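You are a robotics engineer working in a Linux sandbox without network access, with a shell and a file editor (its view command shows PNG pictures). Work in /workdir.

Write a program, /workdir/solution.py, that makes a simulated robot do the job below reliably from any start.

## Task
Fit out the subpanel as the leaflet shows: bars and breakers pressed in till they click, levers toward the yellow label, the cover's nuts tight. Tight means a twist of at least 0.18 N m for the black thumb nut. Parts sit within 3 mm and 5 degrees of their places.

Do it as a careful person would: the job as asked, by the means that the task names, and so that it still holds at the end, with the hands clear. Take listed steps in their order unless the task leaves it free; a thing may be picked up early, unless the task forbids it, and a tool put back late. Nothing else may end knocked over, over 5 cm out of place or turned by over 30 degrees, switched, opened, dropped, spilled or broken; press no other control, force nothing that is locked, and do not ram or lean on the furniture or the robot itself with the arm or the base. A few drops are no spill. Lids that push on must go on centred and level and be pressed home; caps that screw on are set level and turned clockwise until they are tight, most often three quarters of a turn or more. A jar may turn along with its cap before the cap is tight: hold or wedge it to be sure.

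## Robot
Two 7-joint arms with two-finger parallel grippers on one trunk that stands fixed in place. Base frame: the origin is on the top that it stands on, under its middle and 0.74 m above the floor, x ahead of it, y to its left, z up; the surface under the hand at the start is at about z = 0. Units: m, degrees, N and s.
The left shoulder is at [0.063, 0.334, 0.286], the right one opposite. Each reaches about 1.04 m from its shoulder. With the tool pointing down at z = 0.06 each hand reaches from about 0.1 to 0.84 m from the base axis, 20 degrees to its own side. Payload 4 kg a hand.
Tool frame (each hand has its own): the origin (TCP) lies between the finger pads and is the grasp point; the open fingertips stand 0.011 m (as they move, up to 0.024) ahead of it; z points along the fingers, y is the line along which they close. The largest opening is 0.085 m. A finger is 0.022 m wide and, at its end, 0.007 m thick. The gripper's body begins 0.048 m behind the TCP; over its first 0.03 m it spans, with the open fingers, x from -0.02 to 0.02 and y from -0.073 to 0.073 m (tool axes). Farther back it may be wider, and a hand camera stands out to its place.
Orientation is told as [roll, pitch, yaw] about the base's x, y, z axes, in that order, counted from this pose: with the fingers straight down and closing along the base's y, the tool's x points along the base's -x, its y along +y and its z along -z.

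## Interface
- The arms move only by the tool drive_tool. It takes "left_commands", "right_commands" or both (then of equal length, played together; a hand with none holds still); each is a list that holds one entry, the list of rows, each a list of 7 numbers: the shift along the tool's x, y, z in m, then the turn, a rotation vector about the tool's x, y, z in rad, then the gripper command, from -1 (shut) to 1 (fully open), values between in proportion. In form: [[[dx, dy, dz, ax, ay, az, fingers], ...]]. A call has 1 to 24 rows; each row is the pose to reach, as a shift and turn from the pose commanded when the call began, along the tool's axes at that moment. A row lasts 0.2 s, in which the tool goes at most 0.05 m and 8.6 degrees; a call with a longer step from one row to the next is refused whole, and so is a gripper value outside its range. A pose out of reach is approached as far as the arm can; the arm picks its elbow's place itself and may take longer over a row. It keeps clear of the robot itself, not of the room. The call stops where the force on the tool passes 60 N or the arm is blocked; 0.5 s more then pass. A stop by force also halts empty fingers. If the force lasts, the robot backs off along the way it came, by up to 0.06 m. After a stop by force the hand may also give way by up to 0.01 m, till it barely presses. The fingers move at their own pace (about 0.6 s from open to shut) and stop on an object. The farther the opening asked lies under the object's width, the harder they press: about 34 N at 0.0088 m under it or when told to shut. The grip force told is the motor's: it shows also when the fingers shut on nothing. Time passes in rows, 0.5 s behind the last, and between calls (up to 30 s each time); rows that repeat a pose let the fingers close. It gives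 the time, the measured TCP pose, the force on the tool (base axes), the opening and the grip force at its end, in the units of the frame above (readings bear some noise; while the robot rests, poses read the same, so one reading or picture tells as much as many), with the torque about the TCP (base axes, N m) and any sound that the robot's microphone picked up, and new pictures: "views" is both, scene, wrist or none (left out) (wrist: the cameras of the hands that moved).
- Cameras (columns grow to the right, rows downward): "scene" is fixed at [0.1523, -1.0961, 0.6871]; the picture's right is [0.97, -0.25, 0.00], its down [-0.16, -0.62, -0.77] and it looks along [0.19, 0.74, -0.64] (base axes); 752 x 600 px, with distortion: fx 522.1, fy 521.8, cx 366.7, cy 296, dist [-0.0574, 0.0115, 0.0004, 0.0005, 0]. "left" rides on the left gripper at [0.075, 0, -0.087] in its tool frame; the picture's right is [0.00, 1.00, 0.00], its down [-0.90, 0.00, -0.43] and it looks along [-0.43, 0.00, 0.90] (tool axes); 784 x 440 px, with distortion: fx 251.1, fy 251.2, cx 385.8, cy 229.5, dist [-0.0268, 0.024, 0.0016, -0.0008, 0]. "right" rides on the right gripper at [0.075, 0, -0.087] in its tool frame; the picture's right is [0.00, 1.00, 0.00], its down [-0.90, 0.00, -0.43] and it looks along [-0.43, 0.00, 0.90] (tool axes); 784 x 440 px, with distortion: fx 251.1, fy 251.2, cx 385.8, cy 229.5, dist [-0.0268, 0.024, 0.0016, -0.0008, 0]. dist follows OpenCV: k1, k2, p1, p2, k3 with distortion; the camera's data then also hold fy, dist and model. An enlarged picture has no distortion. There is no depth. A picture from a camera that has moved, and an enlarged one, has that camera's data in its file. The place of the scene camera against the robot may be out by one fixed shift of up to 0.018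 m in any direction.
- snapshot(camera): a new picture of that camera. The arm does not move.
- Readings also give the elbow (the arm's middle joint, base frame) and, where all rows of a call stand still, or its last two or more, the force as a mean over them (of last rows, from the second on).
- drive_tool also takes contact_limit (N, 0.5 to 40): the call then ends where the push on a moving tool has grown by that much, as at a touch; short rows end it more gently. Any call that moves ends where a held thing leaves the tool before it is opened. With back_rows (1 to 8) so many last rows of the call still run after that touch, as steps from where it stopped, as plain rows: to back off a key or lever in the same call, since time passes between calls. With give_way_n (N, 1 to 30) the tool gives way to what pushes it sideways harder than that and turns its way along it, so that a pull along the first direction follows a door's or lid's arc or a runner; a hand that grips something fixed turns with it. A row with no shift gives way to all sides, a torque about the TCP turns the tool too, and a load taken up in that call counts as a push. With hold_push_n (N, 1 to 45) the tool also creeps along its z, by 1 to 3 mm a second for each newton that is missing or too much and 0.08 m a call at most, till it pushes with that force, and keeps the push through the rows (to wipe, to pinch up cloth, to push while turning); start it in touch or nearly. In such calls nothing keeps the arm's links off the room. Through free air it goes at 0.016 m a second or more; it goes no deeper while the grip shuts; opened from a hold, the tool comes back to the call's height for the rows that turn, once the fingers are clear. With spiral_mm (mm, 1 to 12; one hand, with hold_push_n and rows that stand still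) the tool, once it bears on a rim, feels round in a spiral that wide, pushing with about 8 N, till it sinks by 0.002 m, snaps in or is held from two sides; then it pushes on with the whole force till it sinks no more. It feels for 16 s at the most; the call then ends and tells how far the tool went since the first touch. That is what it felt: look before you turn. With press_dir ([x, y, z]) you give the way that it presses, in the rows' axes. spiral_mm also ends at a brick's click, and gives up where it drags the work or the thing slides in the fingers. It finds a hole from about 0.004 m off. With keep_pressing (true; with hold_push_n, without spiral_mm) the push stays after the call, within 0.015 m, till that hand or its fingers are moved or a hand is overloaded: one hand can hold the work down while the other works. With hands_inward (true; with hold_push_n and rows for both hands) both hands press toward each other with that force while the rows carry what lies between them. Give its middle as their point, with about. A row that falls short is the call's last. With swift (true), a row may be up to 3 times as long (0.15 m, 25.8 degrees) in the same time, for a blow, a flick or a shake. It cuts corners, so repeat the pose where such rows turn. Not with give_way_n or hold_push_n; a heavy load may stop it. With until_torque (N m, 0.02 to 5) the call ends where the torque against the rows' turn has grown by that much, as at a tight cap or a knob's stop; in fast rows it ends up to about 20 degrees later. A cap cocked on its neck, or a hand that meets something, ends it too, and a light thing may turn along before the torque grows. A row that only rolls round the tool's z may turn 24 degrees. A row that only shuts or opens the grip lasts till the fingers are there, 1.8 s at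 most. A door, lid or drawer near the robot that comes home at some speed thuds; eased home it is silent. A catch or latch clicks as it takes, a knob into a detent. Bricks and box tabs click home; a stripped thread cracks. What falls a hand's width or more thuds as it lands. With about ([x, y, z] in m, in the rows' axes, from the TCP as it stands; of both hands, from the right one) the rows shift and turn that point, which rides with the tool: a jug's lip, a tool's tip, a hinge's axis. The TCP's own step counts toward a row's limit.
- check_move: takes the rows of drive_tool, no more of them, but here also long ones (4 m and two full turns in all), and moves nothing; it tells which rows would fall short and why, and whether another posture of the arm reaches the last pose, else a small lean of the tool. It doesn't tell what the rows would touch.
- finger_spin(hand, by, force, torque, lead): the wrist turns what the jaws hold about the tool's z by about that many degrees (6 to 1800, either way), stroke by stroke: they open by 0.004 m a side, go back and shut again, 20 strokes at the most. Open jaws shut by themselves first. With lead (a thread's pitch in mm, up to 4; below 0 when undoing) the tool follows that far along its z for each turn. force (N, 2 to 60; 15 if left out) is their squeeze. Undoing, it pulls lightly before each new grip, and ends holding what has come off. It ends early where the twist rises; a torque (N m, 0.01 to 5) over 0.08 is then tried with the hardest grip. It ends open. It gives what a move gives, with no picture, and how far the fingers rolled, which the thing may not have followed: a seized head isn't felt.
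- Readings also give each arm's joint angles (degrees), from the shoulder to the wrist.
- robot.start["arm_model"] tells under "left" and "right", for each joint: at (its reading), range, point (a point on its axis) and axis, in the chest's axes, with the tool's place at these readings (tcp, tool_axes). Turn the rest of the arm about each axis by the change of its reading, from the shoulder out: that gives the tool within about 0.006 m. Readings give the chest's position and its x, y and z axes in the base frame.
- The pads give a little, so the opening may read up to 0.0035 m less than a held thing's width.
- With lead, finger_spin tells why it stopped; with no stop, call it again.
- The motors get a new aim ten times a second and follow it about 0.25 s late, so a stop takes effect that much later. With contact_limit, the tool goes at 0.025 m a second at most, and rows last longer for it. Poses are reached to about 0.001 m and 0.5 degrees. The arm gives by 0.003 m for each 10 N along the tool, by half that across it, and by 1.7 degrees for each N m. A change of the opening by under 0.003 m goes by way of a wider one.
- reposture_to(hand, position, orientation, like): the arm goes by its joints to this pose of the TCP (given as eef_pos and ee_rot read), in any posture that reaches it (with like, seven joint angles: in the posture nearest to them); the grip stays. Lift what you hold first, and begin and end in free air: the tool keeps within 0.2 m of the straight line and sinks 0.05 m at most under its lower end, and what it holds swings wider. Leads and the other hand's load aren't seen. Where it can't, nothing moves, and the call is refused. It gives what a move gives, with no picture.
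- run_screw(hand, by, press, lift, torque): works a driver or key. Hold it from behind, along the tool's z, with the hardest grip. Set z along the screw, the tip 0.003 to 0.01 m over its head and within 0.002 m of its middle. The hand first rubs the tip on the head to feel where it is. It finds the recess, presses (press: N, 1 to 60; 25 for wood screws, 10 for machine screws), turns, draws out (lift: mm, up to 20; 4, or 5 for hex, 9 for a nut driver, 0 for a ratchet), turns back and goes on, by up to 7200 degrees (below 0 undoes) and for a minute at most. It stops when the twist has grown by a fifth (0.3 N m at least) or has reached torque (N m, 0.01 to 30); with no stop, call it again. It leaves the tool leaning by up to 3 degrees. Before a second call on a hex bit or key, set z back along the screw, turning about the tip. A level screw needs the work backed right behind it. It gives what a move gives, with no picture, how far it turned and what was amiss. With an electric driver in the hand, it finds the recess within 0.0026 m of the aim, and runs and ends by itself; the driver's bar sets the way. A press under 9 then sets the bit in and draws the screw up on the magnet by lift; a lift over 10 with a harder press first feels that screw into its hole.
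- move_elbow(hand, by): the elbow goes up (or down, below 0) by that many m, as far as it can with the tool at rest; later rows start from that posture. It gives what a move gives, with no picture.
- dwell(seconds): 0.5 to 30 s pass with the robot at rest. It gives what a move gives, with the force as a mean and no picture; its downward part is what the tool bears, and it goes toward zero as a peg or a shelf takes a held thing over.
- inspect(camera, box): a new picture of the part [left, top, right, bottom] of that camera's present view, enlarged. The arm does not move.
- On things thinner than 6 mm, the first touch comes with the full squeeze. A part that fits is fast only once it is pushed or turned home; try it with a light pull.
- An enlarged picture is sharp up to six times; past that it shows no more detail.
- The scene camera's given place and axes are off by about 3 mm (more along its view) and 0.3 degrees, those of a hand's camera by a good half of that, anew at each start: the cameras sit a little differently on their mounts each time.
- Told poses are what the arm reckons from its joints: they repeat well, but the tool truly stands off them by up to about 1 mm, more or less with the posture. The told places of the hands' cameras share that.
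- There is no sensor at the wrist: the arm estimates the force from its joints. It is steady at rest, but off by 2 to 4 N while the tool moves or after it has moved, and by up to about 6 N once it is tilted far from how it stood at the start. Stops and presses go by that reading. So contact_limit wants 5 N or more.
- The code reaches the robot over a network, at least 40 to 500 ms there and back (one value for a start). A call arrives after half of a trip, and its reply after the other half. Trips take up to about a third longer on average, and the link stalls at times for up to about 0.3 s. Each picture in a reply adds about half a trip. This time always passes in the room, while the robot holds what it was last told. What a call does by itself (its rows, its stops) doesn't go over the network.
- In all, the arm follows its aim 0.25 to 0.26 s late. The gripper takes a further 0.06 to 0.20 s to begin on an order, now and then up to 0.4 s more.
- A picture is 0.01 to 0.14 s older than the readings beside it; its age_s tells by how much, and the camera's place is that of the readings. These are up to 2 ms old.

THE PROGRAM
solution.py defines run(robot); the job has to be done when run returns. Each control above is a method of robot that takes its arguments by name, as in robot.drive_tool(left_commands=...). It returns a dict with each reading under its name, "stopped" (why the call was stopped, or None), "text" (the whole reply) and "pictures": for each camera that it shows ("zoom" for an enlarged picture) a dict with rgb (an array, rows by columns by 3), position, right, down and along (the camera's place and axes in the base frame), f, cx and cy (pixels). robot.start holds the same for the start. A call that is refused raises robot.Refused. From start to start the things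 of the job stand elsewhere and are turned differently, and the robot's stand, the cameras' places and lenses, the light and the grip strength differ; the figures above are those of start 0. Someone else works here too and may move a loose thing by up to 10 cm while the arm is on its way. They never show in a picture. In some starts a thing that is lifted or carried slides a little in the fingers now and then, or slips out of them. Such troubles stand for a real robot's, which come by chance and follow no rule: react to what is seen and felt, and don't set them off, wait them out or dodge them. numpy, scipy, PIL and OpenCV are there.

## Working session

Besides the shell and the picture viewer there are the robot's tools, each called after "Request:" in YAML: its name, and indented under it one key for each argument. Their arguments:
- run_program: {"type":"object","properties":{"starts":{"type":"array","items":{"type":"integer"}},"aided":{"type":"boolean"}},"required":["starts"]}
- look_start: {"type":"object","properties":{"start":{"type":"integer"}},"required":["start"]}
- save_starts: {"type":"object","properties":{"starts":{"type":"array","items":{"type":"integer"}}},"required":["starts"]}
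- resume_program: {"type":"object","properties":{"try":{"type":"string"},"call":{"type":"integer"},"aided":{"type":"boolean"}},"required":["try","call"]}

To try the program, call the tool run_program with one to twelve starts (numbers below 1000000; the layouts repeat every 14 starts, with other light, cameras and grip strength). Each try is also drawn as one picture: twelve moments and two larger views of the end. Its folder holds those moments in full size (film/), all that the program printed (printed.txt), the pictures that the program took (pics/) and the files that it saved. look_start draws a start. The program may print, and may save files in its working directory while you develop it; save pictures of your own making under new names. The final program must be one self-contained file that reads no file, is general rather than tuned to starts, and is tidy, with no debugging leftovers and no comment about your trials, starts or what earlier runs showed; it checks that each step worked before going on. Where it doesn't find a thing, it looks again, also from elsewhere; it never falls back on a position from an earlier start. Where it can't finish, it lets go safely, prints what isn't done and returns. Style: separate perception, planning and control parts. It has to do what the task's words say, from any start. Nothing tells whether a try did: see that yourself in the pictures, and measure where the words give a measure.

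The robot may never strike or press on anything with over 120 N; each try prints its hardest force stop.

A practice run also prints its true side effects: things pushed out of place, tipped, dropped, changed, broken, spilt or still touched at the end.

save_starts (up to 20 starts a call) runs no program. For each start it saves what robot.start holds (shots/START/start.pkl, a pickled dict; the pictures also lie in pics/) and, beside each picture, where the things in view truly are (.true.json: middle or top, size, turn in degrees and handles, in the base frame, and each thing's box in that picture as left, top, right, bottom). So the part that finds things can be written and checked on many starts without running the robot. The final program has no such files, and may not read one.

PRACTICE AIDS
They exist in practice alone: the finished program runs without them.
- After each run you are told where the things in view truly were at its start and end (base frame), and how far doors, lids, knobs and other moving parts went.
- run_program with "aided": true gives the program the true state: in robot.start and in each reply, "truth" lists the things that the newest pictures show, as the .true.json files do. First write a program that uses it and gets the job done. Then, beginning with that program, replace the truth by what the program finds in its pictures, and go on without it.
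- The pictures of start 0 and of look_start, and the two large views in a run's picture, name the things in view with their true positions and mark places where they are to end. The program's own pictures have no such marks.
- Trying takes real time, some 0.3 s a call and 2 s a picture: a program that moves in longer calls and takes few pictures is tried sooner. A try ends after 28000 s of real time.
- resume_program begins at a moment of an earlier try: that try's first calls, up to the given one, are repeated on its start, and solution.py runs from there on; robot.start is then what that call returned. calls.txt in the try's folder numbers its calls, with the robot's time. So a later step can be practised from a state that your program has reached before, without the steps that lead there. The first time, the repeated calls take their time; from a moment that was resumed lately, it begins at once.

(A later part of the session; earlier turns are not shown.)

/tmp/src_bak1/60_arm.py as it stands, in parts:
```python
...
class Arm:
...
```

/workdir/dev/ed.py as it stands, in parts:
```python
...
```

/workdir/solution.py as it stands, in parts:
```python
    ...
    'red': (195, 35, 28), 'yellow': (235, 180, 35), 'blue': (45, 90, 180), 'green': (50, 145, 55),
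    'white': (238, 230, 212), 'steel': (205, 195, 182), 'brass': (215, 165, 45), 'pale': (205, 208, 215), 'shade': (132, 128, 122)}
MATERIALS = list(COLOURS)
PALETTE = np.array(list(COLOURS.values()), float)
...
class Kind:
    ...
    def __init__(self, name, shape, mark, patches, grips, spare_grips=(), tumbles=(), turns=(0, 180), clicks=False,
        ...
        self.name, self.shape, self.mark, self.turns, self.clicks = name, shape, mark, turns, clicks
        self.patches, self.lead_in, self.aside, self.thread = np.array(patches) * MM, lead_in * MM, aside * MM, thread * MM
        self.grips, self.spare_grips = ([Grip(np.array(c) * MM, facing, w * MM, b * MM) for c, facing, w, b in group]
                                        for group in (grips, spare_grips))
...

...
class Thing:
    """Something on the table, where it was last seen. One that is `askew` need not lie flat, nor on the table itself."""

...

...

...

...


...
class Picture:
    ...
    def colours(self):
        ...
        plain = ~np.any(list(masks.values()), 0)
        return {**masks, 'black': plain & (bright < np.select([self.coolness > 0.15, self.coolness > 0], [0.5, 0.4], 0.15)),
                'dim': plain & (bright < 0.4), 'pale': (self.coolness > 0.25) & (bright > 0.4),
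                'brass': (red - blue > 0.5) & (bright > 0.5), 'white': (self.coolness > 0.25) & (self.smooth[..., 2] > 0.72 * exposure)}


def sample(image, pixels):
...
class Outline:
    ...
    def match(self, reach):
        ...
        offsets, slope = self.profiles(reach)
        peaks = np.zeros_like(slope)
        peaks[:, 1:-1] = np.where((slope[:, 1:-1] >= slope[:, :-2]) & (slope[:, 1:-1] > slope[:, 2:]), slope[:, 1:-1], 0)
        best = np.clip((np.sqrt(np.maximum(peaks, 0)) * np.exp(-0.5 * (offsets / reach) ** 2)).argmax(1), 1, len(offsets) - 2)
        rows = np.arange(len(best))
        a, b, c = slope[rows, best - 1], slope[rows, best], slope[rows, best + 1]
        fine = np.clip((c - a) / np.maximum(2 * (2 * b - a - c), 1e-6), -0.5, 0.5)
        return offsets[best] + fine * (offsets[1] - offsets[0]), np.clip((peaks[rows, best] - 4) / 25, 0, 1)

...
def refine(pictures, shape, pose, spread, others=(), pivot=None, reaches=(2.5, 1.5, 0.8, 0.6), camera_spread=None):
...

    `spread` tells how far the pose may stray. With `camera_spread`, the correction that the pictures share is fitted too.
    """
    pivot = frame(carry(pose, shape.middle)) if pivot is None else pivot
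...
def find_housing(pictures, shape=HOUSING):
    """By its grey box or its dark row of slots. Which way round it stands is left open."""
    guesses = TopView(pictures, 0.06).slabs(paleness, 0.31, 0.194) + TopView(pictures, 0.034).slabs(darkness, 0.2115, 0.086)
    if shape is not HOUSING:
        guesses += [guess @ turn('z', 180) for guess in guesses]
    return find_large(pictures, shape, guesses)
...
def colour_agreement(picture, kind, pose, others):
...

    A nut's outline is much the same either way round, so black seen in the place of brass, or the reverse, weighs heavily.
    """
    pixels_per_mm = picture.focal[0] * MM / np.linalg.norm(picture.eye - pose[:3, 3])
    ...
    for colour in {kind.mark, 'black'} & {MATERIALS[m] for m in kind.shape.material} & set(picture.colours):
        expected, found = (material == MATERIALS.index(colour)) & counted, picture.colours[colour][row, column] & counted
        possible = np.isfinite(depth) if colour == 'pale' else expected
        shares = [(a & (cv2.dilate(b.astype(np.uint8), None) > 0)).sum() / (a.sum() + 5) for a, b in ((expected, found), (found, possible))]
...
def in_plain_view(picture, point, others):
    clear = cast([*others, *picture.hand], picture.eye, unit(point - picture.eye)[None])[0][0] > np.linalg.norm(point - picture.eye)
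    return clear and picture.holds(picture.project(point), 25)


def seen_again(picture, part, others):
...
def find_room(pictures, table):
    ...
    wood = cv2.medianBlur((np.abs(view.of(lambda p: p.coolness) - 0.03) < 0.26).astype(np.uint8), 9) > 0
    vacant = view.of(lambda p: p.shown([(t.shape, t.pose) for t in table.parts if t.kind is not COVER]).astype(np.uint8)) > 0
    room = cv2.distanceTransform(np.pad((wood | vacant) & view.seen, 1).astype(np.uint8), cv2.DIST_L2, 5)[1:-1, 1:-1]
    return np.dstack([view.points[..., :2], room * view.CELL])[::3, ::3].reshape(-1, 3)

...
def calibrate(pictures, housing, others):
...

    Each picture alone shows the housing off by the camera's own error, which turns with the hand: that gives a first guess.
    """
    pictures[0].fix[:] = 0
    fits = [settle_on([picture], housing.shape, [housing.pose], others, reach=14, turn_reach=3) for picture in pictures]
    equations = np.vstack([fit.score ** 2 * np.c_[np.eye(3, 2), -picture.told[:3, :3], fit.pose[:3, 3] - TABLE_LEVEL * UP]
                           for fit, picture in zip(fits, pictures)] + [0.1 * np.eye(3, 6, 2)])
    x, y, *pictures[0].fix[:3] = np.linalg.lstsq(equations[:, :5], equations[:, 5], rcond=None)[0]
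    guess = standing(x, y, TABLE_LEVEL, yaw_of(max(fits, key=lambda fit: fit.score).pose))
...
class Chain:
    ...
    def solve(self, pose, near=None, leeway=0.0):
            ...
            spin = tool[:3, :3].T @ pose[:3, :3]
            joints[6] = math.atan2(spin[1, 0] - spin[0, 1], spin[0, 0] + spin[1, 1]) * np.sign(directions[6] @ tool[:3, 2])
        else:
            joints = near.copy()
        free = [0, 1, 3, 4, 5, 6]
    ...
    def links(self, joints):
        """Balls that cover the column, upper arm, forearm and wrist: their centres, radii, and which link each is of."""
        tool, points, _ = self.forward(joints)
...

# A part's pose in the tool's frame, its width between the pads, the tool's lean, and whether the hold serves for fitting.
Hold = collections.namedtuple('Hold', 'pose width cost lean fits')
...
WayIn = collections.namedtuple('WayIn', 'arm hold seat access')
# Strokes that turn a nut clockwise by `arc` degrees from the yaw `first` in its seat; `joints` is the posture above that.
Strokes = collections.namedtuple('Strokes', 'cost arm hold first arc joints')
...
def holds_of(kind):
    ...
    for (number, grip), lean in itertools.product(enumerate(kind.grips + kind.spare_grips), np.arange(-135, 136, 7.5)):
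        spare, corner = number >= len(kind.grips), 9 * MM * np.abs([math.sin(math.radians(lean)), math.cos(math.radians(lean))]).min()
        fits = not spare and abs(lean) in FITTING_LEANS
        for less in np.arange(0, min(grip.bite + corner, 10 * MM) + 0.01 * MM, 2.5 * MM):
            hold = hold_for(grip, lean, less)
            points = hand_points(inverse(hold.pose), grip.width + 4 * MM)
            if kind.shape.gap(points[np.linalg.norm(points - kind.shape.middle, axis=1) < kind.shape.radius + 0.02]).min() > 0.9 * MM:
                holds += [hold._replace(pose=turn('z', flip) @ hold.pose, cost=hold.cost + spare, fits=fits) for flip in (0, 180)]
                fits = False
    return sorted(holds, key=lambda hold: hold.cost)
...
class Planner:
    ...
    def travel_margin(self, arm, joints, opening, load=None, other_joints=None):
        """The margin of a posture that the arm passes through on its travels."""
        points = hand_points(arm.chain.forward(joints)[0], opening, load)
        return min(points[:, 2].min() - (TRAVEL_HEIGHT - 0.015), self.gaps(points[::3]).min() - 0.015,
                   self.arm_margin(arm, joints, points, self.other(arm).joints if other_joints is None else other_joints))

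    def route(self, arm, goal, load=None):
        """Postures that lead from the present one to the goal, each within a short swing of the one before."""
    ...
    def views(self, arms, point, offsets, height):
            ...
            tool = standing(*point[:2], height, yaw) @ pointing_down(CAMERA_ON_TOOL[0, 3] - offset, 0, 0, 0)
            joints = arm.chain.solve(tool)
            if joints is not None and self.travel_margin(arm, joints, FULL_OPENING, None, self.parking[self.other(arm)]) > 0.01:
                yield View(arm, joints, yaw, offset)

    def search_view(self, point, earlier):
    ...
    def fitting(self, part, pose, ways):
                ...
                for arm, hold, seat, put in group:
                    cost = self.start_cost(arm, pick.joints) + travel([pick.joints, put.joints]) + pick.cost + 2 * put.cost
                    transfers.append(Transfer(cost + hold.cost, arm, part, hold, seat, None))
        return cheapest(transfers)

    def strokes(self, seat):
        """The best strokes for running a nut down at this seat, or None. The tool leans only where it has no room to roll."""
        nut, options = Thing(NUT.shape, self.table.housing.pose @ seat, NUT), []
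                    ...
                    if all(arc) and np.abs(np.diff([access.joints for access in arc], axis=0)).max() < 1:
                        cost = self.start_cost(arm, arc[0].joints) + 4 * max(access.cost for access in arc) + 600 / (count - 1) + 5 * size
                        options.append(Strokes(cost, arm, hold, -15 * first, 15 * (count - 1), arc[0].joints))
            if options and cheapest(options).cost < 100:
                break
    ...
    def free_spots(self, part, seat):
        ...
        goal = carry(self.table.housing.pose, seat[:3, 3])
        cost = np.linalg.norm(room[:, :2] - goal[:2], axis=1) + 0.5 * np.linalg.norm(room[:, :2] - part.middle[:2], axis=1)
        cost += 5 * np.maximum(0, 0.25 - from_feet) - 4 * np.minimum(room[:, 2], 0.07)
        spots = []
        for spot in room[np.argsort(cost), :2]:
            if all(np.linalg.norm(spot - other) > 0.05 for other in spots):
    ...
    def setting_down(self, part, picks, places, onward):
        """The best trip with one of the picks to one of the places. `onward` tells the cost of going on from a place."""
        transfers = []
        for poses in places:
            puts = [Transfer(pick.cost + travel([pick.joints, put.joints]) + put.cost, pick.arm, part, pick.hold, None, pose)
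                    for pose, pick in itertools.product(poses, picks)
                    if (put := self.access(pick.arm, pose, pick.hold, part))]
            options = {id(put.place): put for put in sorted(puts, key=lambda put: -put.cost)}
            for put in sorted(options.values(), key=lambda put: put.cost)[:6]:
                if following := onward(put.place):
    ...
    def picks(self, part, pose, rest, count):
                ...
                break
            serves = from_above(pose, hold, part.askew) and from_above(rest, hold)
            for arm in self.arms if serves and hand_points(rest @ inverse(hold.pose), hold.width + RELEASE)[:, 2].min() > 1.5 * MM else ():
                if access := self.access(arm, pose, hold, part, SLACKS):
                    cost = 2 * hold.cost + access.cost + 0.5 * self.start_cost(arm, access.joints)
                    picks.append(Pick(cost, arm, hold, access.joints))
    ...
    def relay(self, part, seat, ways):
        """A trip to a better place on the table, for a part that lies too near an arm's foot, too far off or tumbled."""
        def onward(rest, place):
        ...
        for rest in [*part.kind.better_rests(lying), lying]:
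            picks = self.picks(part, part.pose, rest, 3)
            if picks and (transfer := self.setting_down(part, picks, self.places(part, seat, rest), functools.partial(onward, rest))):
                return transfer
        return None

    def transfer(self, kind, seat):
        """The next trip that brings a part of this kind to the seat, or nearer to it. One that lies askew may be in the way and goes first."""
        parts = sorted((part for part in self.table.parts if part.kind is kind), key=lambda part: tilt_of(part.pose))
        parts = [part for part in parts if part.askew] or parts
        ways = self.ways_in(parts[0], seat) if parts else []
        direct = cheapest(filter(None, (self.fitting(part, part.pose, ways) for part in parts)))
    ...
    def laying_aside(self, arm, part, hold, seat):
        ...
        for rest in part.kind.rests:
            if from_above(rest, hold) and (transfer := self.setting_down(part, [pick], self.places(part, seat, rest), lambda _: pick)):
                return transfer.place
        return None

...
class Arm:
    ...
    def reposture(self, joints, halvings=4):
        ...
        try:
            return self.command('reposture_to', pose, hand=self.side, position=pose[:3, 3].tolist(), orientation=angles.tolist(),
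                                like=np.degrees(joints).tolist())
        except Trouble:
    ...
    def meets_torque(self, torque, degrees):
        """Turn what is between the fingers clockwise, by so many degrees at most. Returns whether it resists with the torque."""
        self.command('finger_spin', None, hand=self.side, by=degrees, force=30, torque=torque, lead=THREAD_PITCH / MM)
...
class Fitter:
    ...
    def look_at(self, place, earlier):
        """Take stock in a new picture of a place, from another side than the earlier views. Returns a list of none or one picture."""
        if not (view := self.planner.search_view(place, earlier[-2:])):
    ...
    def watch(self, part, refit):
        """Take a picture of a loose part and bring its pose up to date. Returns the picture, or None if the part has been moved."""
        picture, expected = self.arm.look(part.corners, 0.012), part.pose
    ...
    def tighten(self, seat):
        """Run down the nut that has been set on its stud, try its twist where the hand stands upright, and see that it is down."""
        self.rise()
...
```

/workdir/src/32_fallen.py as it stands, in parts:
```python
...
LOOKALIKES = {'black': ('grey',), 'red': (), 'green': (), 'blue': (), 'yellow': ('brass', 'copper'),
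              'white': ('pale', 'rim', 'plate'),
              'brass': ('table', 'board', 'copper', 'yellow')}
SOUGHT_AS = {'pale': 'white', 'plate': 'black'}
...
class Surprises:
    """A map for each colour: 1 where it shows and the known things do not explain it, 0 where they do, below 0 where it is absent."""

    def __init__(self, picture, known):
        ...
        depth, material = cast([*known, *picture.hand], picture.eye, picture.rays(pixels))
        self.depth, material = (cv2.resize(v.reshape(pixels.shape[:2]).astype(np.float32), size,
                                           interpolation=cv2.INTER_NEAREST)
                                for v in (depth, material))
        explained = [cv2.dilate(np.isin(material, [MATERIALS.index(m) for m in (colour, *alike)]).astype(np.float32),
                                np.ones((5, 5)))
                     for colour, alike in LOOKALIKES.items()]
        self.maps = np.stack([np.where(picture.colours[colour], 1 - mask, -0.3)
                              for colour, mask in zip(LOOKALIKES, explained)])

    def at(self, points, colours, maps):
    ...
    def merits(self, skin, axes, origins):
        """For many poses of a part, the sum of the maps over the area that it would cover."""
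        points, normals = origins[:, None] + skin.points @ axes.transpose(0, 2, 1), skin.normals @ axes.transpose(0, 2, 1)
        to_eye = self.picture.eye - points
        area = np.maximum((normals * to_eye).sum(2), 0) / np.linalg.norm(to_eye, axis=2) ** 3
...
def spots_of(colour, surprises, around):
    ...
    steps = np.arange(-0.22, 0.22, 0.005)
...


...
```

```bash
cd /workdir/dev; cp -r ../src /tmp/src_0455; python3 - <<'E'
from ed import *
FALLEN='/workdir/src/32_fallen.py'
sub(MODELS, """'pale': (205, 208, 215),
           'shade': (132, 128, 122)}""", """'pale': (205, 208, 215),
    'shade': (132, 128, 122)}""")
sub(KINDS, """        self.patches, self.lead_in, self.aside, self.thread = np.array(patches) * MM, lead_in * MM, aside * MM, thread * MM
""", """        self.patches = np.array(patches) * MM
        self.lead_in, self.aside, self.thread = lead_in * MM, aside * MM, thread * MM
""")
sub(KINDS, '''"""Something on the table, where it was last seen. One that is `askew` need not lie flat, nor on the table itself."""''',
 '''"""Something on the table, where it was last seen. One that is `askew` may lie at a slant on other things."""''')
sub(FIT, """        return {**masks, 'black': plain
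                & (bright < np.select([self.coolness > 0.15, self.coolness > 0], [0.5, 0.4], 0.15)),
                'dim': plain & (bright < 0.4), 'pale': (self.coolness > 0.25) & (bright > 0.4),
                'brass': (red - blue > 0.5) & (bright > 0.5),
""", """        brightest_black = np.select([self.coolness > 0.15, self.coolness > 0], [0.5, 0.4], 0.15)
        return {**masks, 'black': plain & (bright < brightest_black), 'dim': plain & (bright < 0.4),
                'pale': (self.coolness > 0.25) & (bright > 0.4), 'brass': (red - blue > 0.5) & (bright > 0.5),
""")
sub(FIT, """        peaks = np.zeros_like(slope)
        peaks[:, 1:-1] = np.where((slope[:, 1:-1] >= slope[:, :-2]) & (slope[:, 1:-1] > slope[:, 2:]), slope[:, 1:-1],
                                  0)
        best = np.clip((np.sqrt(np.maximum(peaks, 0)) * np.exp(-0.5 * (offsets / reach) ** 2)).argmax(1), 1,
                       len(offsets) - 2)
        rows = np.arange(len(best))
""", """        peaks, inner = np.zeros_like(slope), slope[:, 1:-1]
        peaks[:, 1:-1] = np.where((inner >= slope[:, :-2]) & (inner > slope[:, 2:]), inner, 0)
        merits = np.sqrt(np.maximum(peaks, 0)) * np.exp(-0.5 * (offsets / reach) ** 2)
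        rows, best = np.arange(len(slope)), np.clip(merits.argmax(1), 1, len(offsets) - 2)
""")
sub(FIT, """    `spread` tells how far the pose may stray. With `camera_spread`, the correction that the pictures share is fitted too.
""", """    `spread` tells how far the pose may stray. With `camera_spread`, the camera's correction is fitted too.
""")
sub(FIND, """    guesses = TopView(pictures, 0.06).slabs(paleness, 0.31, 0.194) + TopView(pictures, 0.034).slabs(darkness, 0.2115,
                                                                                                    0.086)
""", """    guesses = TopView(pictures, 0.06).slabs(paleness, 0.31, 0.194)
    guesses += TopView(pictures, 0.034).slabs(darkness, 0.2115, 0.086)
""")
sub(FIND, """    A nut's outline is much the same either way round, so black seen in the place of brass, or the reverse, weighs heavily.
""", """    A nut's outline is much the same either way up, so black in the place of brass, or the reverse, weighs heavily.
""")
sub(FIND, """        expected, found = (material == MATERIALS.index(colour)) & counted, picture.colours[colour][row, column] & counted
""", """        expected = (material == MATERIALS.index(colour)) & counted
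        found = picture.colours[colour][row, column] & counted
""")
sub(FIND, """    return Thing(kind.shape, fit.pose, kind,
                 fit.score ** 0.65 * colour_agreement(picture, kind, fit.pose, others) ** 0.35)
""", """    score = fit.score ** 0.65 * colour_agreement(picture, kind, fit.pose, others) ** 0.35
    return Thing(kind.shape, fit.pose, kind, score)
""")
sub(FIND, """    clear = cast([*others, *picture.hand], picture.eye,
                 unit(point - picture.eye)[None])[0][0] > np.linalg.norm(point - picture.eye)
    return clear and picture.holds(picture.project(point), 25)
""", """    depth = cast([*others, *picture.hand], picture.eye, unit(point - picture.eye)[None])[0][0]
    return depth > np.linalg.norm(point - picture.eye) and picture.holds(picture.project(point), 25)
""")
sub(FIND, """    vacant = view.of(lambda p: p.shown([(t.shape, t.pose)
                                        for t in table.parts if t.kind is not COVER]).astype(np.uint8)) > 0
""", """    loose = [(part.shape, part.pose) for part in table.parts if part.kind is not COVER]
    vacant = view.of(lambda p: p.shown(loose).astype(np.uint8)) > 0
""")
sub(FALLEN, """              'white': ('pale', 'rim', 'plate'),
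              'brass': ('table', 'board', 'copper', 'yellow')}""", """              'white': ('pale', 'rim', 'plate'), 'brass': ('table', 'board', 'copper', 'yellow')}""")
sub(FALLEN, '''"""A map for each colour: 1 where it shows and the known things do not explain it, 0 where they do, below 0 where it is absent."""''',
 '''"""A map for each colour: 1 where it shows unexplained, 0 where known things explain it, below 0 where absent."""''')
sub(FALLEN, """        self.depth, material = (cv2.resize(v.reshape(pixels.shape[:2]).astype(np.float32), size,
                                           interpolation=cv2.INTER_NEAREST)
                                for v in (depth, material))
        explained = [cv2.dilate(np.isin(material, [MATERIALS.index(m) for m in (colour, *alike)]).astype(np.float32),
                                np.ones((5, 5)))
                     for colour, alike in LOOKALIKES.items()]
        self.maps = np.stack([np.where(picture.colours[colour], 1 - mask, -0.3)
                              for colour, mask in zip(LOOKALIKES, explained)])
""", """        coarse = (values.reshape(pixels.shape[:2]).astype(np.float32) for values in (depth, material))
        self.depth, material = (cv2.resize(image, size, interpolation=cv2.INTER_NEAREST) for image in coarse)
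        maps = []
        for colour, alike in LOOKALIKES.items():
            explained = np.isin(material, [MATERIALS.index(name) for name in (colour, *alike)]).astype(np.float32)
            maps.append(np.where(picture.colours[colour], 1 - cv2.dilate(explained, np.ones((5, 5))), -0.3))
        self.maps = np.stack(maps)
""")
sub(FALLEN, """        points, normals = origins[:, None] + skin.points @ axes.transpose(0, 2, 1), skin.normals @ axes.transpose(0, 2, 1)
""", """        turns = axes.transpose(0, 2, 1)
        points, normals = origins[:, None] + skin.points @ turns, skin.normals @ turns
""")
sub(FALLEN, """    steps = np.arange(-0.22, 0.22, 0.005)
    points = np.stack(np.meshgrid(around[0] + steps, around[1] + steps, np.arange(0.01, 0.13, 0.005)),
                      -1).reshape(-1, 3)
    votes = sum(s.at(points, 0, cv2.GaussianBlur(s.maps[colour].clip(0), (0, 0),
                                                 s.picture.focal[0] * 0.02)[None]) ** 0.5 for s in surprises)
""", """    steps, heights = np.arange(-0.22, 0.22, 0.005), np.arange(0.01, 0.13, 0.005)
    points = np.stack(np.meshgrid(around[0] + steps, around[1] + steps, heights), -1).reshape(-1, 3)
    patches = [cv2.GaussianBlur(s.maps[colour].clip(0), (0, 0), s.picture.focal[0] * 0.02) for s in surprises]
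    votes = sum(s.at(points, 0, blurred[None]) ** 0.5 for s, blurred in zip(surprises, patches))
""")
sub(FALLEN, '''"""Let each of the poses climb, by ever smaller random steps, to where the colours fit best. Returns the best few."""''',
 '''"""Let each pose climb, by ever smaller random steps, to where the colours fit best. Returns the best few."""''')
sub(FALLEN, '''"""The likeliest fit of a part in pictures of a place from several sides, or None. It may have dropped into its seat."""''',
 '''"""The likeliest fit of a part in pictures of a place from several sides, or None. It may be in its seat."""''')
sub(TRACK, """    Each picture alone shows the housing off by the camera's own error, which turns with the hand: that gives a first guess.
""", """    Each picture alone shows the housing off by the camera's error, which turns with the hand: that gives a first guess.
""")
sub(TRACK, """    equations = np.vstack([fit.score ** 2 * np.c_[np.eye(3, 2), -picture.told[:3, :3], fit.pose[:3, 3] - TABLE_LEVEL * UP]
                           for fit, picture in zip(fits, pictures)] + [0.1 * np.eye(3, 6, 2)])
""", """    equations = np.vstack([fit.score ** 2 * np.c_[np.eye(3, 2), -p.told[:3, :3], fit.pose[:3, 3] - TABLE_LEVEL * UP]
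                           for fit, p in zip(fits, pictures)] + [0.1 * np.eye(3, 6, 2)])
""")
sub(KIN, """            joints[6] = math.atan2(spin[1, 0] - spin[0, 1],
                                   spin[0, 0] + spin[1, 1]) * np.sign(directions[6] @ tool[:3, 2])
""", """            roll = math.atan2(spin[1, 0] - spin[0, 1], spin[0, 0] + spin[1, 1])
            joints[6] = roll * np.sign(directions[6] @ tool[:3, 2])
""")
sub(KIN, '''"""Balls that cover the column, upper arm, forearm and wrist: their centres, radii, and which link each is of."""''',
 '''"""Balls that cover the column, upper arm, forearm and wrist: their centres, radii, and the link of each."""''')
sub(PLAN, "# A part's pose in the tool's frame, its width between the pads, the tool's lean, and whether the hold serves for fitting.",
 "# A part's pose in the tool's frame, its width between the pads, the tool's lean, and whether it can be fitted so.")
sub(PLAN, "# Strokes that turn a nut clockwise by `arc` degrees from the yaw `first` in its seat; `joints` is the posture above that.",
 "# Strokes that turn a nut clockwise by `arc` degrees from the yaw `first`; `joints` is the posture above their start.")
sub(PLAN, """        spare, corner = number >= len(kind.grips), 9 * MM * np.abs([math.sin(math.radians(lean)),
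                                                                    math.cos(math.radians(lean))]).min()
        fits = not spare and abs(lean) in FITTING_LEANS
""", """        spare = number >= len(kind.grips)
        fits = not spare and abs(lean) in FITTING_LEANS
        corner = 9 * MM * min(abs(math.sin(math.radians(lean))), abs(math.cos(math.radians(lean))))
""")
sub(PLAN, """            if kind.shape.gap(points[np.linalg.norm(points - kind.shape.middle,
                                                    axis=1) < kind.shape.radius + 0.02]).min() > 0.9 * MM:
""", """            near = np.linalg.norm(points - kind.shape.middle, axis=1) < kind.shape.radius + 0.02
            if kind.shape.gap(points[near]).min() > 0.9 * MM:
""")
sub(PLAN, """        points = hand_points(arm.chain.forward(joints)[0], opening, load)
        return min(points[:, 2].min() - (TRAVEL_HEIGHT - 0.015), self.gaps(points[::3]).min() - 0.015,
                   self.arm_margin(arm, joints, points, self.other(arm).joints if other_joints is None
                                   else other_joints))
""", """        points = hand_points(arm.chain.forward(joints)[0], opening, load)
        other_joints = self.other(arm).joints if other_joints is None else other_joints
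        return min(points[:, 2].min() - (TRAVEL_HEIGHT - 0.015), self.gaps(points[::3]).min() - 0.015,
                   self.arm_margin(arm, joints, points, other_joints))
""")
sub(PLAN, """            joints = arm.chain.solve(tool)
            if joints is not None and self.travel_margin(arm, joints, FULL_OPENING, None,
                                                         self.parking[self.other(arm)]) > 0.01:
""", """            joints, parked = arm.chain.solve(tool), self.parking[self.other(arm)]
            if joints is not None and self.travel_margin(arm, joints, FULL_OPENING, None, parked) > 0.01:
""")
sub(PLAN, """                    cost = self.start_cost(arm, pick.joints) + travel([pick.joints,
                                                                       put.joints]) + pick.cost + 2 * put.cost
                    transfers.append(Transfer(cost + hold.cost, arm, part, hold, seat, None))
""", """                    time = self.start_cost(arm, pick.joints) + travel([pick.joints, put.joints])
                    transfers.append(Transfer(time + pick.cost + 2 * put.cost + hold.cost, arm, part, hold, seat, None))
""")
sub(PLAN, '''"""The best strokes for running a nut down at this seat, or None. The tool leans only where it has no room to roll."""''',
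 '''"""The best strokes for running a nut down at this seat, or None. The tool leans only for want of room."""''')
sub(PLAN, """                        cost = self.start_cost(arm, arc[0].joints) + 4 * max(access.cost for access in arc) + 600 / (count - 1) + 5 * size
""", """                        cost = self.start_cost(arm, arc[0].joints) + 4 * max(access.cost for access in arc)
                        cost += 600 / (count - 1) + 5 * size
""")
sub(PLAN, """        cost = np.linalg.norm(room[:, :2] - goal[:2], axis=1) + 0.5 * np.linalg.norm(room[:, :2] - part.middle[:2],
                                                                                     axis=1)
        cost += 5 * np.maximum(0, 0.25 - from_feet) - 4 * np.minimum(room[:, 2], 0.07)
""", """        to_goal, to_part = cdist(room[:, :2], [goal[:2], part.middle[:2]]).T
        cost = to_goal + 0.5 * to_part + 5 * np.maximum(0, 0.25 - from_feet) - 4 * np.minimum(room[:, 2], 0.07)
""")
sub(PLAN, '''"""The best trip with one of the picks to one of the places. `onward` tells the cost of going on from a place."""''',
 '''"""The best trip with one of the picks to one of the places. `onward` tells the cost of going on from there."""''')
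sub(PLAN, """            puts = [Transfer(pick.cost + travel([pick.joints, put.joints]) + put.cost, pick.arm, part, pick.hold, None,
                             pose)
                    for pose, pick in itertools.product(poses, picks)
                    if (put := self.access(pick.arm, pose, pick.hold, part))]
""", """            puts = []
            for pose, pick in itertools.product(poses, picks):
                if put := self.access(pick.arm, pose, pick.hold, part):
                    cost = pick.cost + travel([pick.joints, put.joints]) + put.cost
                    puts.append(Transfer(cost, pick.arm, part, pick.hold, None, pose))
""")
sub(PLAN, """            serves = from_above(pose, hold, part.askew) and from_above(rest, hold)
            for arm in self.arms if serves and hand_points(rest @ inverse(hold.pose),
                                                           hold.width + RELEASE)[:, 2].min() > 1.5 * MM else ():
""", """            if not (from_above(pose, hold, part.askew) and from_above(rest, hold)):
                continue
            if hand_points(rest @ inverse(hold.pose), hold.width + RELEASE)[:, 2].min() <= 1.5 * MM:
                continue
            for arm in self.arms:
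""")
sub(PLAN, '''"""A trip to a better place on the table, for a part that lies too near an arm's foot, too far off or tumbled."""''',
 '''"""A trip to a better place on the table, for a part that lies by an arm's foot, too far off or tumbled."""''')
sub(PLAN, """            picks = self.picks(part, part.pose, rest, 3)
            if picks and (transfer := self.setting_down(part, picks, self.places(part, seat, rest),
                                                        functools.partial(onward, rest))):
""", """            picks, places = self.picks(part, part.pose, rest, 3), self.places(part, seat, rest)
            if picks and (transfer := self.setting_down(part, picks, places, functools.partial(onward, rest))):
""")
sub(PLAN, '''"""The next trip that brings a part of this kind to the seat, or nearer to it. One that lies askew may be in the way and goes first."""''',
 '''"""The next trip that brings a part of this kind to the seat, or nearer to it.

        One that lies askew may be in the way, and goes first.
        """''')
sub(PLAN, """            if from_above(rest, hold) and (transfer := self.setting_down(part, [pick], self.places(part, seat, rest),
                                                                         lambda _: pick)):
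""", """            places = self.places(part, seat, rest)
            if from_above(rest, hold) and (transfer := self.setting_down(part, [pick], places, lambda _: pick)):
""")
sub(ARM, """                                orientation=angles.tolist(),
                                like=np.degrees(joints).tolist())""", """                                orientation=angles.tolist(), like=np.degrees(joints).tolist())""")
sub(ARM, '''"""Turn what is between the fingers clockwise, by so many degrees at most. Returns whether it resists with the torque."""''',
 '''"""Whether what is between the fingers resists with the torque within so many degrees of a clockwise turn."""''')
sub(JOB, '''"""Take stock in a new picture of a place, from another side than the earlier views. Returns a list of none or one picture."""''',
 '''"""Take stock in a picture of a place from another side than the earlier views. Returns the pictures taken."""''')
sub(JOB, '''"""Take a picture of a loose part and bring its pose up to date. Returns the picture, or None if the part has been moved."""''',
 '''"""Bring a loose part's pose up to date in a new picture. Returns that, or None if the part has been moved."""''')
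sub(JOB, '''"""Run down the nut that has been set on its stud, try its twist where the hand stands upright, and see that it is down."""''',
 '''"""Run down the nut that stands on its stud, try its twist if the hand is upright, and see that it is down."""''')
E
cd ..; awk 'length>120 {print FILENAME": "FNR": "length}' src/*.py; python3 dev/build.py; python3 -m py_compile solution.py; wc -l solution.py; cat dev/build.py; grep -n "^$" -c solution.py; python3 - <<'E'
import re
s=open('/workdir/solution.py').read()
print([m.start() for m in re.finditer(r'\n\n\n\n',s)])
print(re.findall(r'[^\n]*\n\n# =====[^\n]*\n#[^\n]*',s).__len__())
for m in re.finditer(r'(\n+)# ={20,}\n# ([^\n]*)',s): print(len(m.group(1)), m.group(2))
E
```

```text
src/17_kinds.py: 20: 123
src/17_kinds.py: 81: 121
src/20_fit.py: 207: 122
src/30_find.py: 135: 123
src/30_find.py: 148: 121
src/32_fallen.py: 16: 134
src/32_fallen.py: 40: 122
src/32_fallen.py: 79: 121
src/32_fallen.py: 113: 124
src/35_track.py: 14: 124
src/35_track.py: 18: 122
src/40_kin.py: 68: 121
src/45_plan.py: 17: 122
src/45_plan.py: 25: 122
src/45_plan.py: 297: 126
src/45_plan.py: 306: 138
src/45_plan.py: 340: 121
src/45_plan.py: 371: 121
src/45_plan.py: 387: 143
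src/60_arm.py: 131: 129
src/70_job.py: 111: 134
src/70_job.py: 184: 132
src/70_job.py: 377: 131
2279 solution.py
import sys, glob
def source(extra=()):
    return ''.join(open(f).read() for f in sorted(glob.glob('/workdir/src/*.py')) + ['/workdir/dev/%s.py' % e for e in extra])
if __name__ == '__main__':
    open('/workdir/solution.py', 'w').write(source(sys.argv[1:]))
    compile(source(sys.argv[1:]), 'solution.py', 'exec')
395
[14868, 66514]
10
3 Geometry
3 Models of the things
2 Perception: pictures, and models fitted to their edges
3 Perception: finding the things
3 Perception: a part that has fallen onto other things and may lie at any slant
3 Perception: following things closely
2 Planning: the arms' kinematics
4 Planning: room, routes and grips
2 Control: one arm
3 Control: the jobTraceback (most recent call last):
  File "<stdin>", line 3, in <module>
  File "/workdir/dev/ed.py", line 2, in sub
    s=open(f).read(); assert s.count(a)>=1, (f,a); open(f,'w').write(s.replace(a,b) if n==0 else s.replace(a,b,n))
                             ^^^^^^^^^^^^^
AssertionError: ('/workdir/src/15_models.py', "'pale': (205, 208, 215),\n           'shade': (132, 128, 122)}")
```

```bash
cd /workdir; cat dev/ed.py; grep -n "'shade': (132" src/*.py; ls -t /tmp/bash_jobs.$UID | head -3; ls /tmp/bash_jobs.$UID/$(ls -t /tmp/bash_jobs.$UID | sed -n 2p)
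```

```text
def sub(f, a, b, n=1):
    s=open(f).read(); assert s.count(a)>=1, (f,a); open(f,'w').write(s.replace(a,b) if n==0 else s.replace(a,b,n))
def between(f, a, b, new):
    s=open(f).read(); i=s.index(a); k=s.index(b,i) if b else len(s); open(f,'w').write(s[:i]+new+s[k:])
S='/workdir/src/'
HEAD,SHAPE,MODELS,KINDS,FIT,FIND,TRACK,KIN,PLAN,ARM,JOB=[S+n+'.py' for n in '00_head 10_shape 15_models 17_kinds 20_fit 30_find 35_track 40_kin 45_plan 60_arm 70_job'.split()]
MOCK,REC='/workdir/dev/mock.py','/workdir/dev/rec.py'
src/10_shape.py:11:           'shade': (132, 128, 122)}
12a6b6b8293c
12a6b6b8293c
```

```bash
cd /workdir/dev; cat > /tmp/tidy1.py <<'E'
import glob
def sub(a, b):
    for f in sorted(glob.glob('/workdir/src/*.py')):
        s = open(f).read()
        if a in s:
            open(f, 'w').write(s.replace(a, b, 1)); return
    print('NOT FOUND', a[:80])
sub("""           'shade': (132, 128, 122)}""", """    'shade': (132, 128, 122)}""")
sub("""        self.patches, self.lead_in, self.aside, self.thread = np.array(patches) * MM, lead_in * MM, aside * MM, thread * MM
""", """        self.patches = np.array(patches) * MM
        self.lead_in, self.aside, self.thread = lead_in * MM, aside * MM, thread * MM
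""")
sub('One that is `askew` need not lie flat, nor on the table itself.', 'One that is `askew` may lie at a slant on other things.')
sub("""        return {**masks, 'black': plain
                & (bright < np.select([self.coolness > 0.15, self.coolness > 0], [0.5, 0.4], 0.15)),
                'dim': plain & (bright < 0.4), 'pale': (self.coolness > 0.25) & (bright > 0.4),
                'brass': (red - blue > 0.5) & (bright > 0.5),
""", """        brightest_black = np.select([self.coolness > 0.15, self.coolness > 0], [0.5, 0.4], 0.15)
        return {**masks, 'black': plain & (bright < brightest_black), 'dim': plain & (bright < 0.4),
                'pale': (self.coolness > 0.25) & (bright > 0.4), 'brass': (red - blue > 0.5) & (bright > 0.5),
""")
sub("""        peaks = np.zeros_like(slope)
        peaks[:, 1:-1] = np.where((slope[:, 1:-1] >= slope[:, :-2]) & (slope[:, 1:-1] > slope[:, 2:]), slope[:, 1:-1],
                                  0)
        best = np.clip((np.sqrt(np.maximum(peaks, 0)) * np.exp(-0.5 * (offsets / reach) ** 2)).argmax(1), 1,
                       len(offsets) - 2)
        rows = np.arange(len(best))
""", """        peaks, inner = np.zeros_like(slope), slope[:, 1:-1]
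        peaks[:, 1:-1] = np.where((inner >= slope[:, :-2]) & (inner > slope[:, 2:]), inner, 0)
        merits = np.sqrt(np.maximum(peaks, 0)) * np.exp(-0.5 * (offsets / reach) ** 2)
        rows, best = np.arange(len(slope)), np.clip(merits.argmax(1), 1, len(offsets) - 2)
""")
sub("the correction that the pictures share is fitted too.", "the camera's correction is fitted too.")
sub("""    guesses = TopView(pictures, 0.06).slabs(paleness, 0.31, 0.194) + TopView(pictures, 0.034).slabs(darkness, 0.2115,
                                                                                                    0.086)
""", """    guesses = TopView(pictures, 0.06).slabs(paleness, 0.31, 0.194)
    guesses += TopView(pictures, 0.034).slabs(darkness, 0.2115, 0.086)
""")
sub("either way round, so black seen in the place", "either way up, so black in the place")
sub("""        expected, found = (material == MATERIALS.index(colour)) & counted, picture.colours[colour][row, column] & counted
""", """        expected = (material == MATERIALS.index(colour)) & counted
        found = picture.colours[colour][row, column] & counted
""")
sub("""    return Thing(kind.shape, fit.pose, kind,
                 fit.score ** 0.65 * colour_agreement(picture, kind, fit.pose, others) ** 0.35)
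""", """    score = fit.score ** 0.65 * colour_agreement(picture, kind, fit.pose, others) ** 0.35
    return Thing(kind.shape, fit.pose, kind, score)
""")
sub("""    clear = cast([*others, *picture.hand], picture.eye,
                 unit(point - picture.eye)[None])[0][0] > np.linalg.norm(point - picture.eye)
    return clear and picture.holds(picture.project(point), 25)
""", """    depth = cast([*others, *picture.hand], picture.eye, unit(point - picture.eye)[None])[0][0]
    return depth > np.linalg.norm(point - picture.eye) and picture.holds(picture.project(point), 25)
""")
sub("""    vacant = view.of(lambda p: p.shown([(t.shape, t.pose)
                                        for t in table.parts if t.kind is not COVER]).astype(np.uint8)) > 0
""", """    loose = [(part.shape, part.pose) for part in table.parts if part.kind is not COVER]
    vacant = view.of(lambda p: p.shown(loose).astype(np.uint8)) > 0
""")
sub("""'plate'),
              'brass': ('table',""", """'plate'), 'brass': ('table',""")
sub('1 where it shows and the known things do not explain it, 0 where they do, below 0 where it is absent.',
 '1 where it shows unexplained, 0 where known things explain it, below 0 where absent.')
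sub("""        self.depth, material = (cv2.resize(v.reshape(pixels.shape[:2]).astype(np.float32), size,
                                           interpolation=cv2.INTER_NEAREST)
                                for v in (depth, material))
        explained = [cv2.dilate(np.isin(material, [MATERIALS.index(m) for m in (colour, *alike)]).astype(np.float32),
                                np.ones((5, 5)))
                     for colour, alike in LOOKALIKES.items()]
        self.maps = np.stack([np.where(picture.colours[colour], 1 - mask, -0.3)
                              for colour, mask in zip(LOOKALIKES, explained)])
""", """        coarse = (values.reshape(pixels.shape[:2]).astype(np.float32) for values in (depth, material))
        self.depth, material = (cv2.resize(image, size, interpolation=cv2.INTER_NEAREST) for image in coarse)
        maps = []
        for colour, alike in LOOKALIKES.items():
            explained = np.isin(material, [MATERIALS.index(name) for name in (colour, *alike)]).astype(np.float32)
            maps.append(np.where(picture.colours[colour], 1 - cv2.dilate(explained, np.ones((5, 5))), -0.3))
        self.maps = np.stack(maps)
""")
sub("""        points, normals = origins[:, None] + skin.points @ axes.transpose(0, 2, 1), skin.normals @ axes.transpose(0, 2, 1)
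""", """        turns = axes.transpose(0, 2, 1)
        points, normals = origins[:, None] + skin.points @ turns, skin.normals @ turns
""")
sub("""    steps = np.arange(-0.22, 0.22, 0.005)
    points = np.stack(np.meshgrid(around[0] + steps, around[1] + steps, np.arange(0.01, 0.13, 0.005)),
                      -1).reshape(-1, 3)
    votes = sum(s.at(points, 0, cv2.GaussianBlur(s.maps[colour].clip(0), (0, 0),
                                                 s.picture.focal[0] * 0.02)[None]) ** 0.5 for s in surprises)
""", """    steps, heights = np.arange(-0.22, 0.22, 0.005), np.arange(0.01, 0.13, 0.005)
    points = np.stack(np.meshgrid(around[0] + steps, around[1] + steps, heights), -1).reshape(-1, 3)
    patches = [cv2.GaussianBlur(s.maps[colour].clip(0), (0, 0), s.picture.focal[0] * 0.02) for s in surprises]
    votes = sum(s.at(points, 0, blurred[None]) ** 0.5 for s, blurred in zip(surprises, patches))
""")
sub("Let each of the poses climb", "Let each pose climb")
sub("It may have dropped into its seat.", "It may be in its seat.")
sub("off by the camera's own error", "off by the camera's error")
sub("""-picture.told[:3, :3], fit.pose[:3, 3] - TABLE_LEVEL * UP]
                           for fit, picture in zip""", """-p.told[:3, :3], fit.pose[:3, 3] - TABLE_LEVEL * UP]
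                           for fit, p in zip""")
sub("""            joints[6] = math.atan2(spin[1, 0] - spin[0, 1],
                                   spin[0, 0] + spin[1, 1]) * np.sign(directions[6] @ tool[:3, 2])
""", """            roll = math.atan2(spin[1, 0] - spin[0, 1], spin[0, 0] + spin[1, 1])
            joints[6] = roll * np.sign(directions[6] @ tool[:3, 2])
""")
sub("and which link each is of.", "and the link of each.")
sub("and whether the hold serves for fitting.", "and whether it can be fitted so.")
sub("from the yaw `first` in its seat; `joints` is the posture above that.", "from the yaw `first`; `joints` is the posture above their start.")
sub("""        spare, corner = number >= len(kind.grips), 9 * MM * np.abs([math.sin(math.radians(lean)),
                                                                    math.cos(math.radians(lean))]).min()
        fits = not spare and abs(lean) in FITTING_LEANS
""", """        spare = number >= len(kind.grips)
        fits = not spare and abs(lean) in FITTING_LEANS
        corner = 9 * MM * min(abs(math.sin(math.radians(lean))), abs(math.cos(math.radians(lean))))
""")
sub("""            if kind.shape.gap(points[np.linalg.norm(points - kind.shape.middle,
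                                                    axis=1) < kind.shape.radius + 0.02]).min() > 0.9 * MM:
""", """            near = np.linalg.norm(points - kind.shape.middle, axis=1) < kind.shape.radius + 0.02
            if kind.shape.gap(points[near]).min() > 0.9 * MM:
""")
sub("""        points = hand_points(arm.chain.forward(joints)[0], opening, load)
        return min(points[:, 2].min() - (TRAVEL_HEIGHT - 0.015), self.gaps(points[::3]).min() - 0.015,
                   self.arm_margin(arm, joints, points, self.other(arm).joints if other_joints is None
                                   else other_joints))
""", """        points = hand_points(arm.chain.forward(joints)[0], opening, load)
        other_joints = self.other(arm).joints if other_joints is None else other_joints
        return min(points[:, 2].min() - (TRAVEL_HEIGHT - 0.015), self.gaps(points[::3]).min() - 0.015,
                   self.arm_margin(arm, joints, points, other_joints))
""")
sub("""            joints = arm.chain.solve(tool)
            if joints is not None and self.travel_margin(arm, joints, FULL_OPENING, None,
                                                         self.parking[self.other(arm)]) > 0.01:
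""", """            joints, parked = arm.chain.solve(tool), self.parking[self.other(arm)]
            if joints is not None and self.travel_margin(arm, joints, FULL_OPENING, None, parked) > 0.01:
""")
sub("""                    cost = self.start_cost(arm, pick.joints) + travel([pick.joints,
                                                                       put.joints]) + pick.cost + 2 * put.cost
                    transfers.append(Transfer(cost + hold.cost, arm, part, hold, seat, None))
""", """                    time = self.start_cost(arm, pick.joints) + travel([pick.joints, put.joints])
                    transfers.append(Transfer(time + pick.cost + 2 * put.cost + hold.cost, arm, part, hold, seat, None))
""")
sub("The tool leans only where it has no room to roll.", "The tool leans only for want of room.")
sub(""" for access in arc) + 600 / (count - 1) + 5 * size
""", """ for access in arc)
                        cost += 600 / (count - 1) + 5 * size
""")
sub("""        cost = np.linalg.norm(room[:, :2] - goal[:2], axis=1) + 0.5 * np.linalg.norm(room[:, :2] - part.middle[:2],
                                                                                     axis=1)
        cost += 5 * np.maximum(0, 0.25 - from_feet) - 4 * np.minimum(room[:, 2], 0.07)
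""", """        to_goal, to_part = cdist(room[:, :2], [goal[:2], part.middle[:2]]).T
        cost = to_goal + 0.5 * to_part + 5 * np.maximum(0, 0.25 - from_feet) - 4 * np.minimum(room[:, 2], 0.07)
""")
sub("the cost of going on from a place.", "the cost of going on from there.")
sub("""            puts = [Transfer(pick.cost + travel([pick.joints, put.joints]) + put.cost, pick.arm, part, pick.hold, None,
                             pose)
                    for pose, pick in itertools.product(poses, picks)
                    if (put := self.access(pick.arm, pose, pick.hold, part))]
""", """            puts = []
            for pose, pick in itertools.product(poses, picks):
                if put := self.access(pick.arm, pose, pick.hold, part):
                    cost = pick.cost + travel([pick.joints, put.joints]) + put.cost
                    puts.append(Transfer(cost, pick.arm, part, pick.hold, None, pose))
""")
sub("""            serves = from_above(pose, hold, part.askew) and from_above(rest, hold)
            for arm in self.arms if serves and hand_points(rest @ inverse(hold.pose),
                                                           hold.width + RELEASE)[:, 2].min() > 1.5 * MM else ():
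""", """            if not (from_above(pose, hold, part.askew) and from_above(rest, hold)):
                continue
            if hand_points(rest @ inverse(hold.pose), hold.width + RELEASE)[:, 2].min() <= 1.5 * MM:
                continue
            for arm in self.arms:
""")
sub("that lies too near an arm's foot", "that lies by an arm's foot")
sub("""            picks = self.picks(part, part.pose, rest, 3)
            if picks and (transfer := self.setting_down(part, picks, self.places(part, seat, rest),
                                                        functools.partial(onward, rest))):
""", """            picks, places = self.picks(part, part.pose, rest, 3), self.places(part, seat, rest)
            if picks and (transfer := self.setting_down(part, picks, places, functools.partial(onward, rest))):
""")
sub(''' or nearer to it. One that lies askew may be in the way and goes first."""''',
 ''' or nearer to it.

        One that lies askew may be in the way, and goes first.
        """''')
sub("""            if from_above(rest, hold) and (transfer := self.setting_down(part, [pick], self.places(part, seat, rest),
                                                                         lambda _: pick)):
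""", """            places = self.places(part, seat, rest)
            if from_above(rest, hold) and (transfer := self.setting_down(part, [pick], places, lambda _: pick)):
""")
sub("""orientation=angles.tolist(),
                                like=""", """orientation=angles.tolist(), like=""")
sub('Turn what is between the fingers clockwise, by so many degrees at most. Returns whether it resists with the torque.',
 'Whether what is between the fingers resists with the torque within so many degrees of a clockwise turn.')
sub('Take stock in a new picture of a place, from another side than the earlier views. Returns a list of none or one picture.',
 'Take stock in a picture of a place from another side than the earlier views. Returns the pictures taken.')
sub('Take a picture of a loose part and bring its pose up to date. Returns the picture, or None if the part has been moved.',
 "Bring a loose part's pose up to date in a new picture. Returns that, or None if the part has been moved.")
sub('Run down the nut that has been set on its stud, try its twist where the hand stands upright, and see that it is down.',
 'Run down the nut that stands on its stud, try its twist if the hand is upright, and see that it is down.')
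# two blank lines between the files
for i, f in enumerate(sorted(glob.glob('/workdir/src/*.py'))):
    s = open(f).read().strip('\n') + '\n'
    open(f, 'w').write(('\n\n' if i else '') + s)
E
python3 /tmp/tidy1.py; cd ..; awk 'length>120 {print FILENAME": "FNR": "length}' src/*.py; python3 dev/build.py; python3 -m py_compile solution.py; wc -l solution.py; python3 - <<'E'
import re
s=open('/workdir/solution.py').read()
print([m.start() for m in re.finditer(r'\n\n\n\n',s)])
for m in re.finditer(r'(\n+)# ={20,}\n# ([^\n]*)',s): print(len(m.group(1)), m.group(2))
E
grep "== layout" /tmp/m0.txt /tmp/m1.txt
```

```text
2278 solution.py
[]
3 Geometry
3 Models of the things
3 Perception: pictures, and models fitted to their edges
3 Perception: finding the things
3 Perception: a part that has fallen onto other things and may lie at any slant
3 Perception: following things closely
3 Planning: the arms' kinematics
3 Planning: room, routes and grips
3 Control: one arm
3 Control: the job
```

```bash
sleep 560; grep "== layout" /tmp/m0.txt /tmp/m1.txt; tail -5 /tmp/m0.txt /tmp/m1.txt
```

```text
/tmp/m0.txt:== layout 4 done 14 sim 1255 calls 628 pics 103 real 104 ['slid [0.1 -0.0 2.4 | 0.00 -3.48 0.00]', 'dropped blue breaker from 0.132', 'slid [0.4 0.0 -0.4 | 0.00 -4.99 0.00]', 'moved thumb nut to [492.6 -65.9 0.0 | 0.00 0.00 -76.25]', 'moved thumb nut to [503.7 -134.6 0.0 | 0.00 0.00 -91.11]']
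/tmp/m0.txt:== layout 0 done 14 sim 1163 calls 607 pics 109 real 134 ['slid [-2.6 -0.0 -2.7 | 0.00 -0.58 0.00]', 'moved yellow breaker to [388.5 184.4 4.0 | 0.00 0.00 35.73]', 'dropped grommet from 0.135', 'dropped grommet from 0.132', 'moved grommet to [215.2 114.7 30.0 | 180.00 0.00 -52.41]', 'part on housing (limit 8)', 'part on housing (limit 16)', 'dropped grommet from 0.044', 'slid [1.2 -0.0 0.7 | 0.00 2.88 0.00]']
/tmp/m0.txt:== layout 1 done 14 sim 939 calls 488 pics 86 real 96 ['moved red breaker to [455.8 602.4 0.0 | 0.00 0.00 -119.24]']
/tmp/m0.txt:== layout 2 done 14 sim 1393 calls 742 pics 127 real 228 ['dropped green bar from 0.131', 'moved green bar to [288.6 525.6 54.7 | 35.83 -89.86 174.14]', 'slid [0.1 0.0 1.9 | 0.00 1.05 0.00]', 'slid [-0.0 -0.0 0.4 | 0.00 -0.17 0.00]', 'dropped blue breaker from 0.131', 'slid [-3.7 0.0 -2.3 | 0.00 4.54 0.00]', 'slid [1.2 -0.0 -4.5 | 0.00 3.14 0.00]', 'part on housing (limit 8)', 'part on housing (limit 16)', 'dropped thumb nut from 0.164']
/tmp/m0.txt:== layout 3 done 14 sim 1110 calls 597 pics 103 real 120 ['slid [1.2 -0.0 -0.5 | 0.00 -0.84 0.00]', 'dropped green breaker from 0.131', 'slid [1.7 -0.0 2.1 | 0.00 -6.07 0.00]', 'slid [-3.5 0.0 0.1 | 0.00 -2.47 0.00]', 'slid [-0.8 0.0 -0.3 | 0.00 -1.58 0.00]', 'dropped yellow breaker from 0.131', 'moved grommet to [143.4 97.2 -0.0 | -0.10 -0.11 -107.55]']
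/tmp/m1.txt:== layout 7 done 14 sim 1591 calls 836 pics 156 real 228 ['slid [-1.0 0.0 -1.2 | 0.00 0.41 0.00]', 'dropped white bar from 0.134', 'dropped green breaker from 0.131', 'moved green breaker to [340.3 309.3 37.5 | 90.00 0.00 -158.33]', 'dropped green breaker from 0.165', 'slid [0.4 -0.0 -2.9 | 0.00 -1.75 0.00]', 'dropped red breaker from 0.134', 'moved red breaker to [312.6 412.3 12.3 | -36.14 -89.97 -143.82]', 'dropped red breaker from 0.135', 'dropped red breaker from 0.194', 'slid [-0.7 -0.0 2.5 | 0.00 -3.75 0.00]', 'moved blue breaker to [367.6 571.9 4.0 | 0.00 0.00 11.17]', 'dropped yellow breaker from 0.131', 'moved yellow breaker to [409.1 286.0 0.0 | 0.00 0.00 96.97]', 'slid [-0.4 -0.0 2.7 | 0.00 -0.56 0.00]', 'dropped yellow breaker from 0.128', 'slid [0.2 0.0 -0.3 | 0.00 2.58 0.00]', 'moved grommet to [193.2 643.5 0.0 | 0.00 0.00 -11.20]', 'slid [0.7 0.0 -1.6 | 0.00 2.38 0.00]', 'moved thumb nut to [368.7 331.8 0.1 | 0.01 -0.01 -69.34]']
/tmp/m1.txt:== layout 8 done 14 sim 1187 calls 620 pics 107 real 120 ['dropped yellow breaker from 0.134', 'dropped grommet from 0.136', 'moved thumb nut to [400.2 297.7 -0.0 | 0.00 0.04 -95.71]']
/tmp/m1.txt:== layout 9 done 14 sim 1242 calls 650 pics 114 real 151 ['moved green bar to [358.2 482.8 4.0 | 0.00 0.00 156.60]', 'slid [-2.6 -0.0 -0.2 | 0.00 0.94 0.00]', 'dropped green breaker from 0.131', 'dropped red breaker from 0.132', 'slid [-0.0 -0.0 0.6 | 0.00 0.78 0.00]', 'slid [-1.2 0.0 0.5 | 0.00 -1.16 0.00]', 'slid [-2.8 0.0 -2.4 | 0.00 0.23 0.00]', 'dropped yellow breaker from 0.133', 'moved thumb nut to [512.5 662.0 0.0 | 0.00 0.00 103.79]']tail: option used in invalid context -- 5
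```

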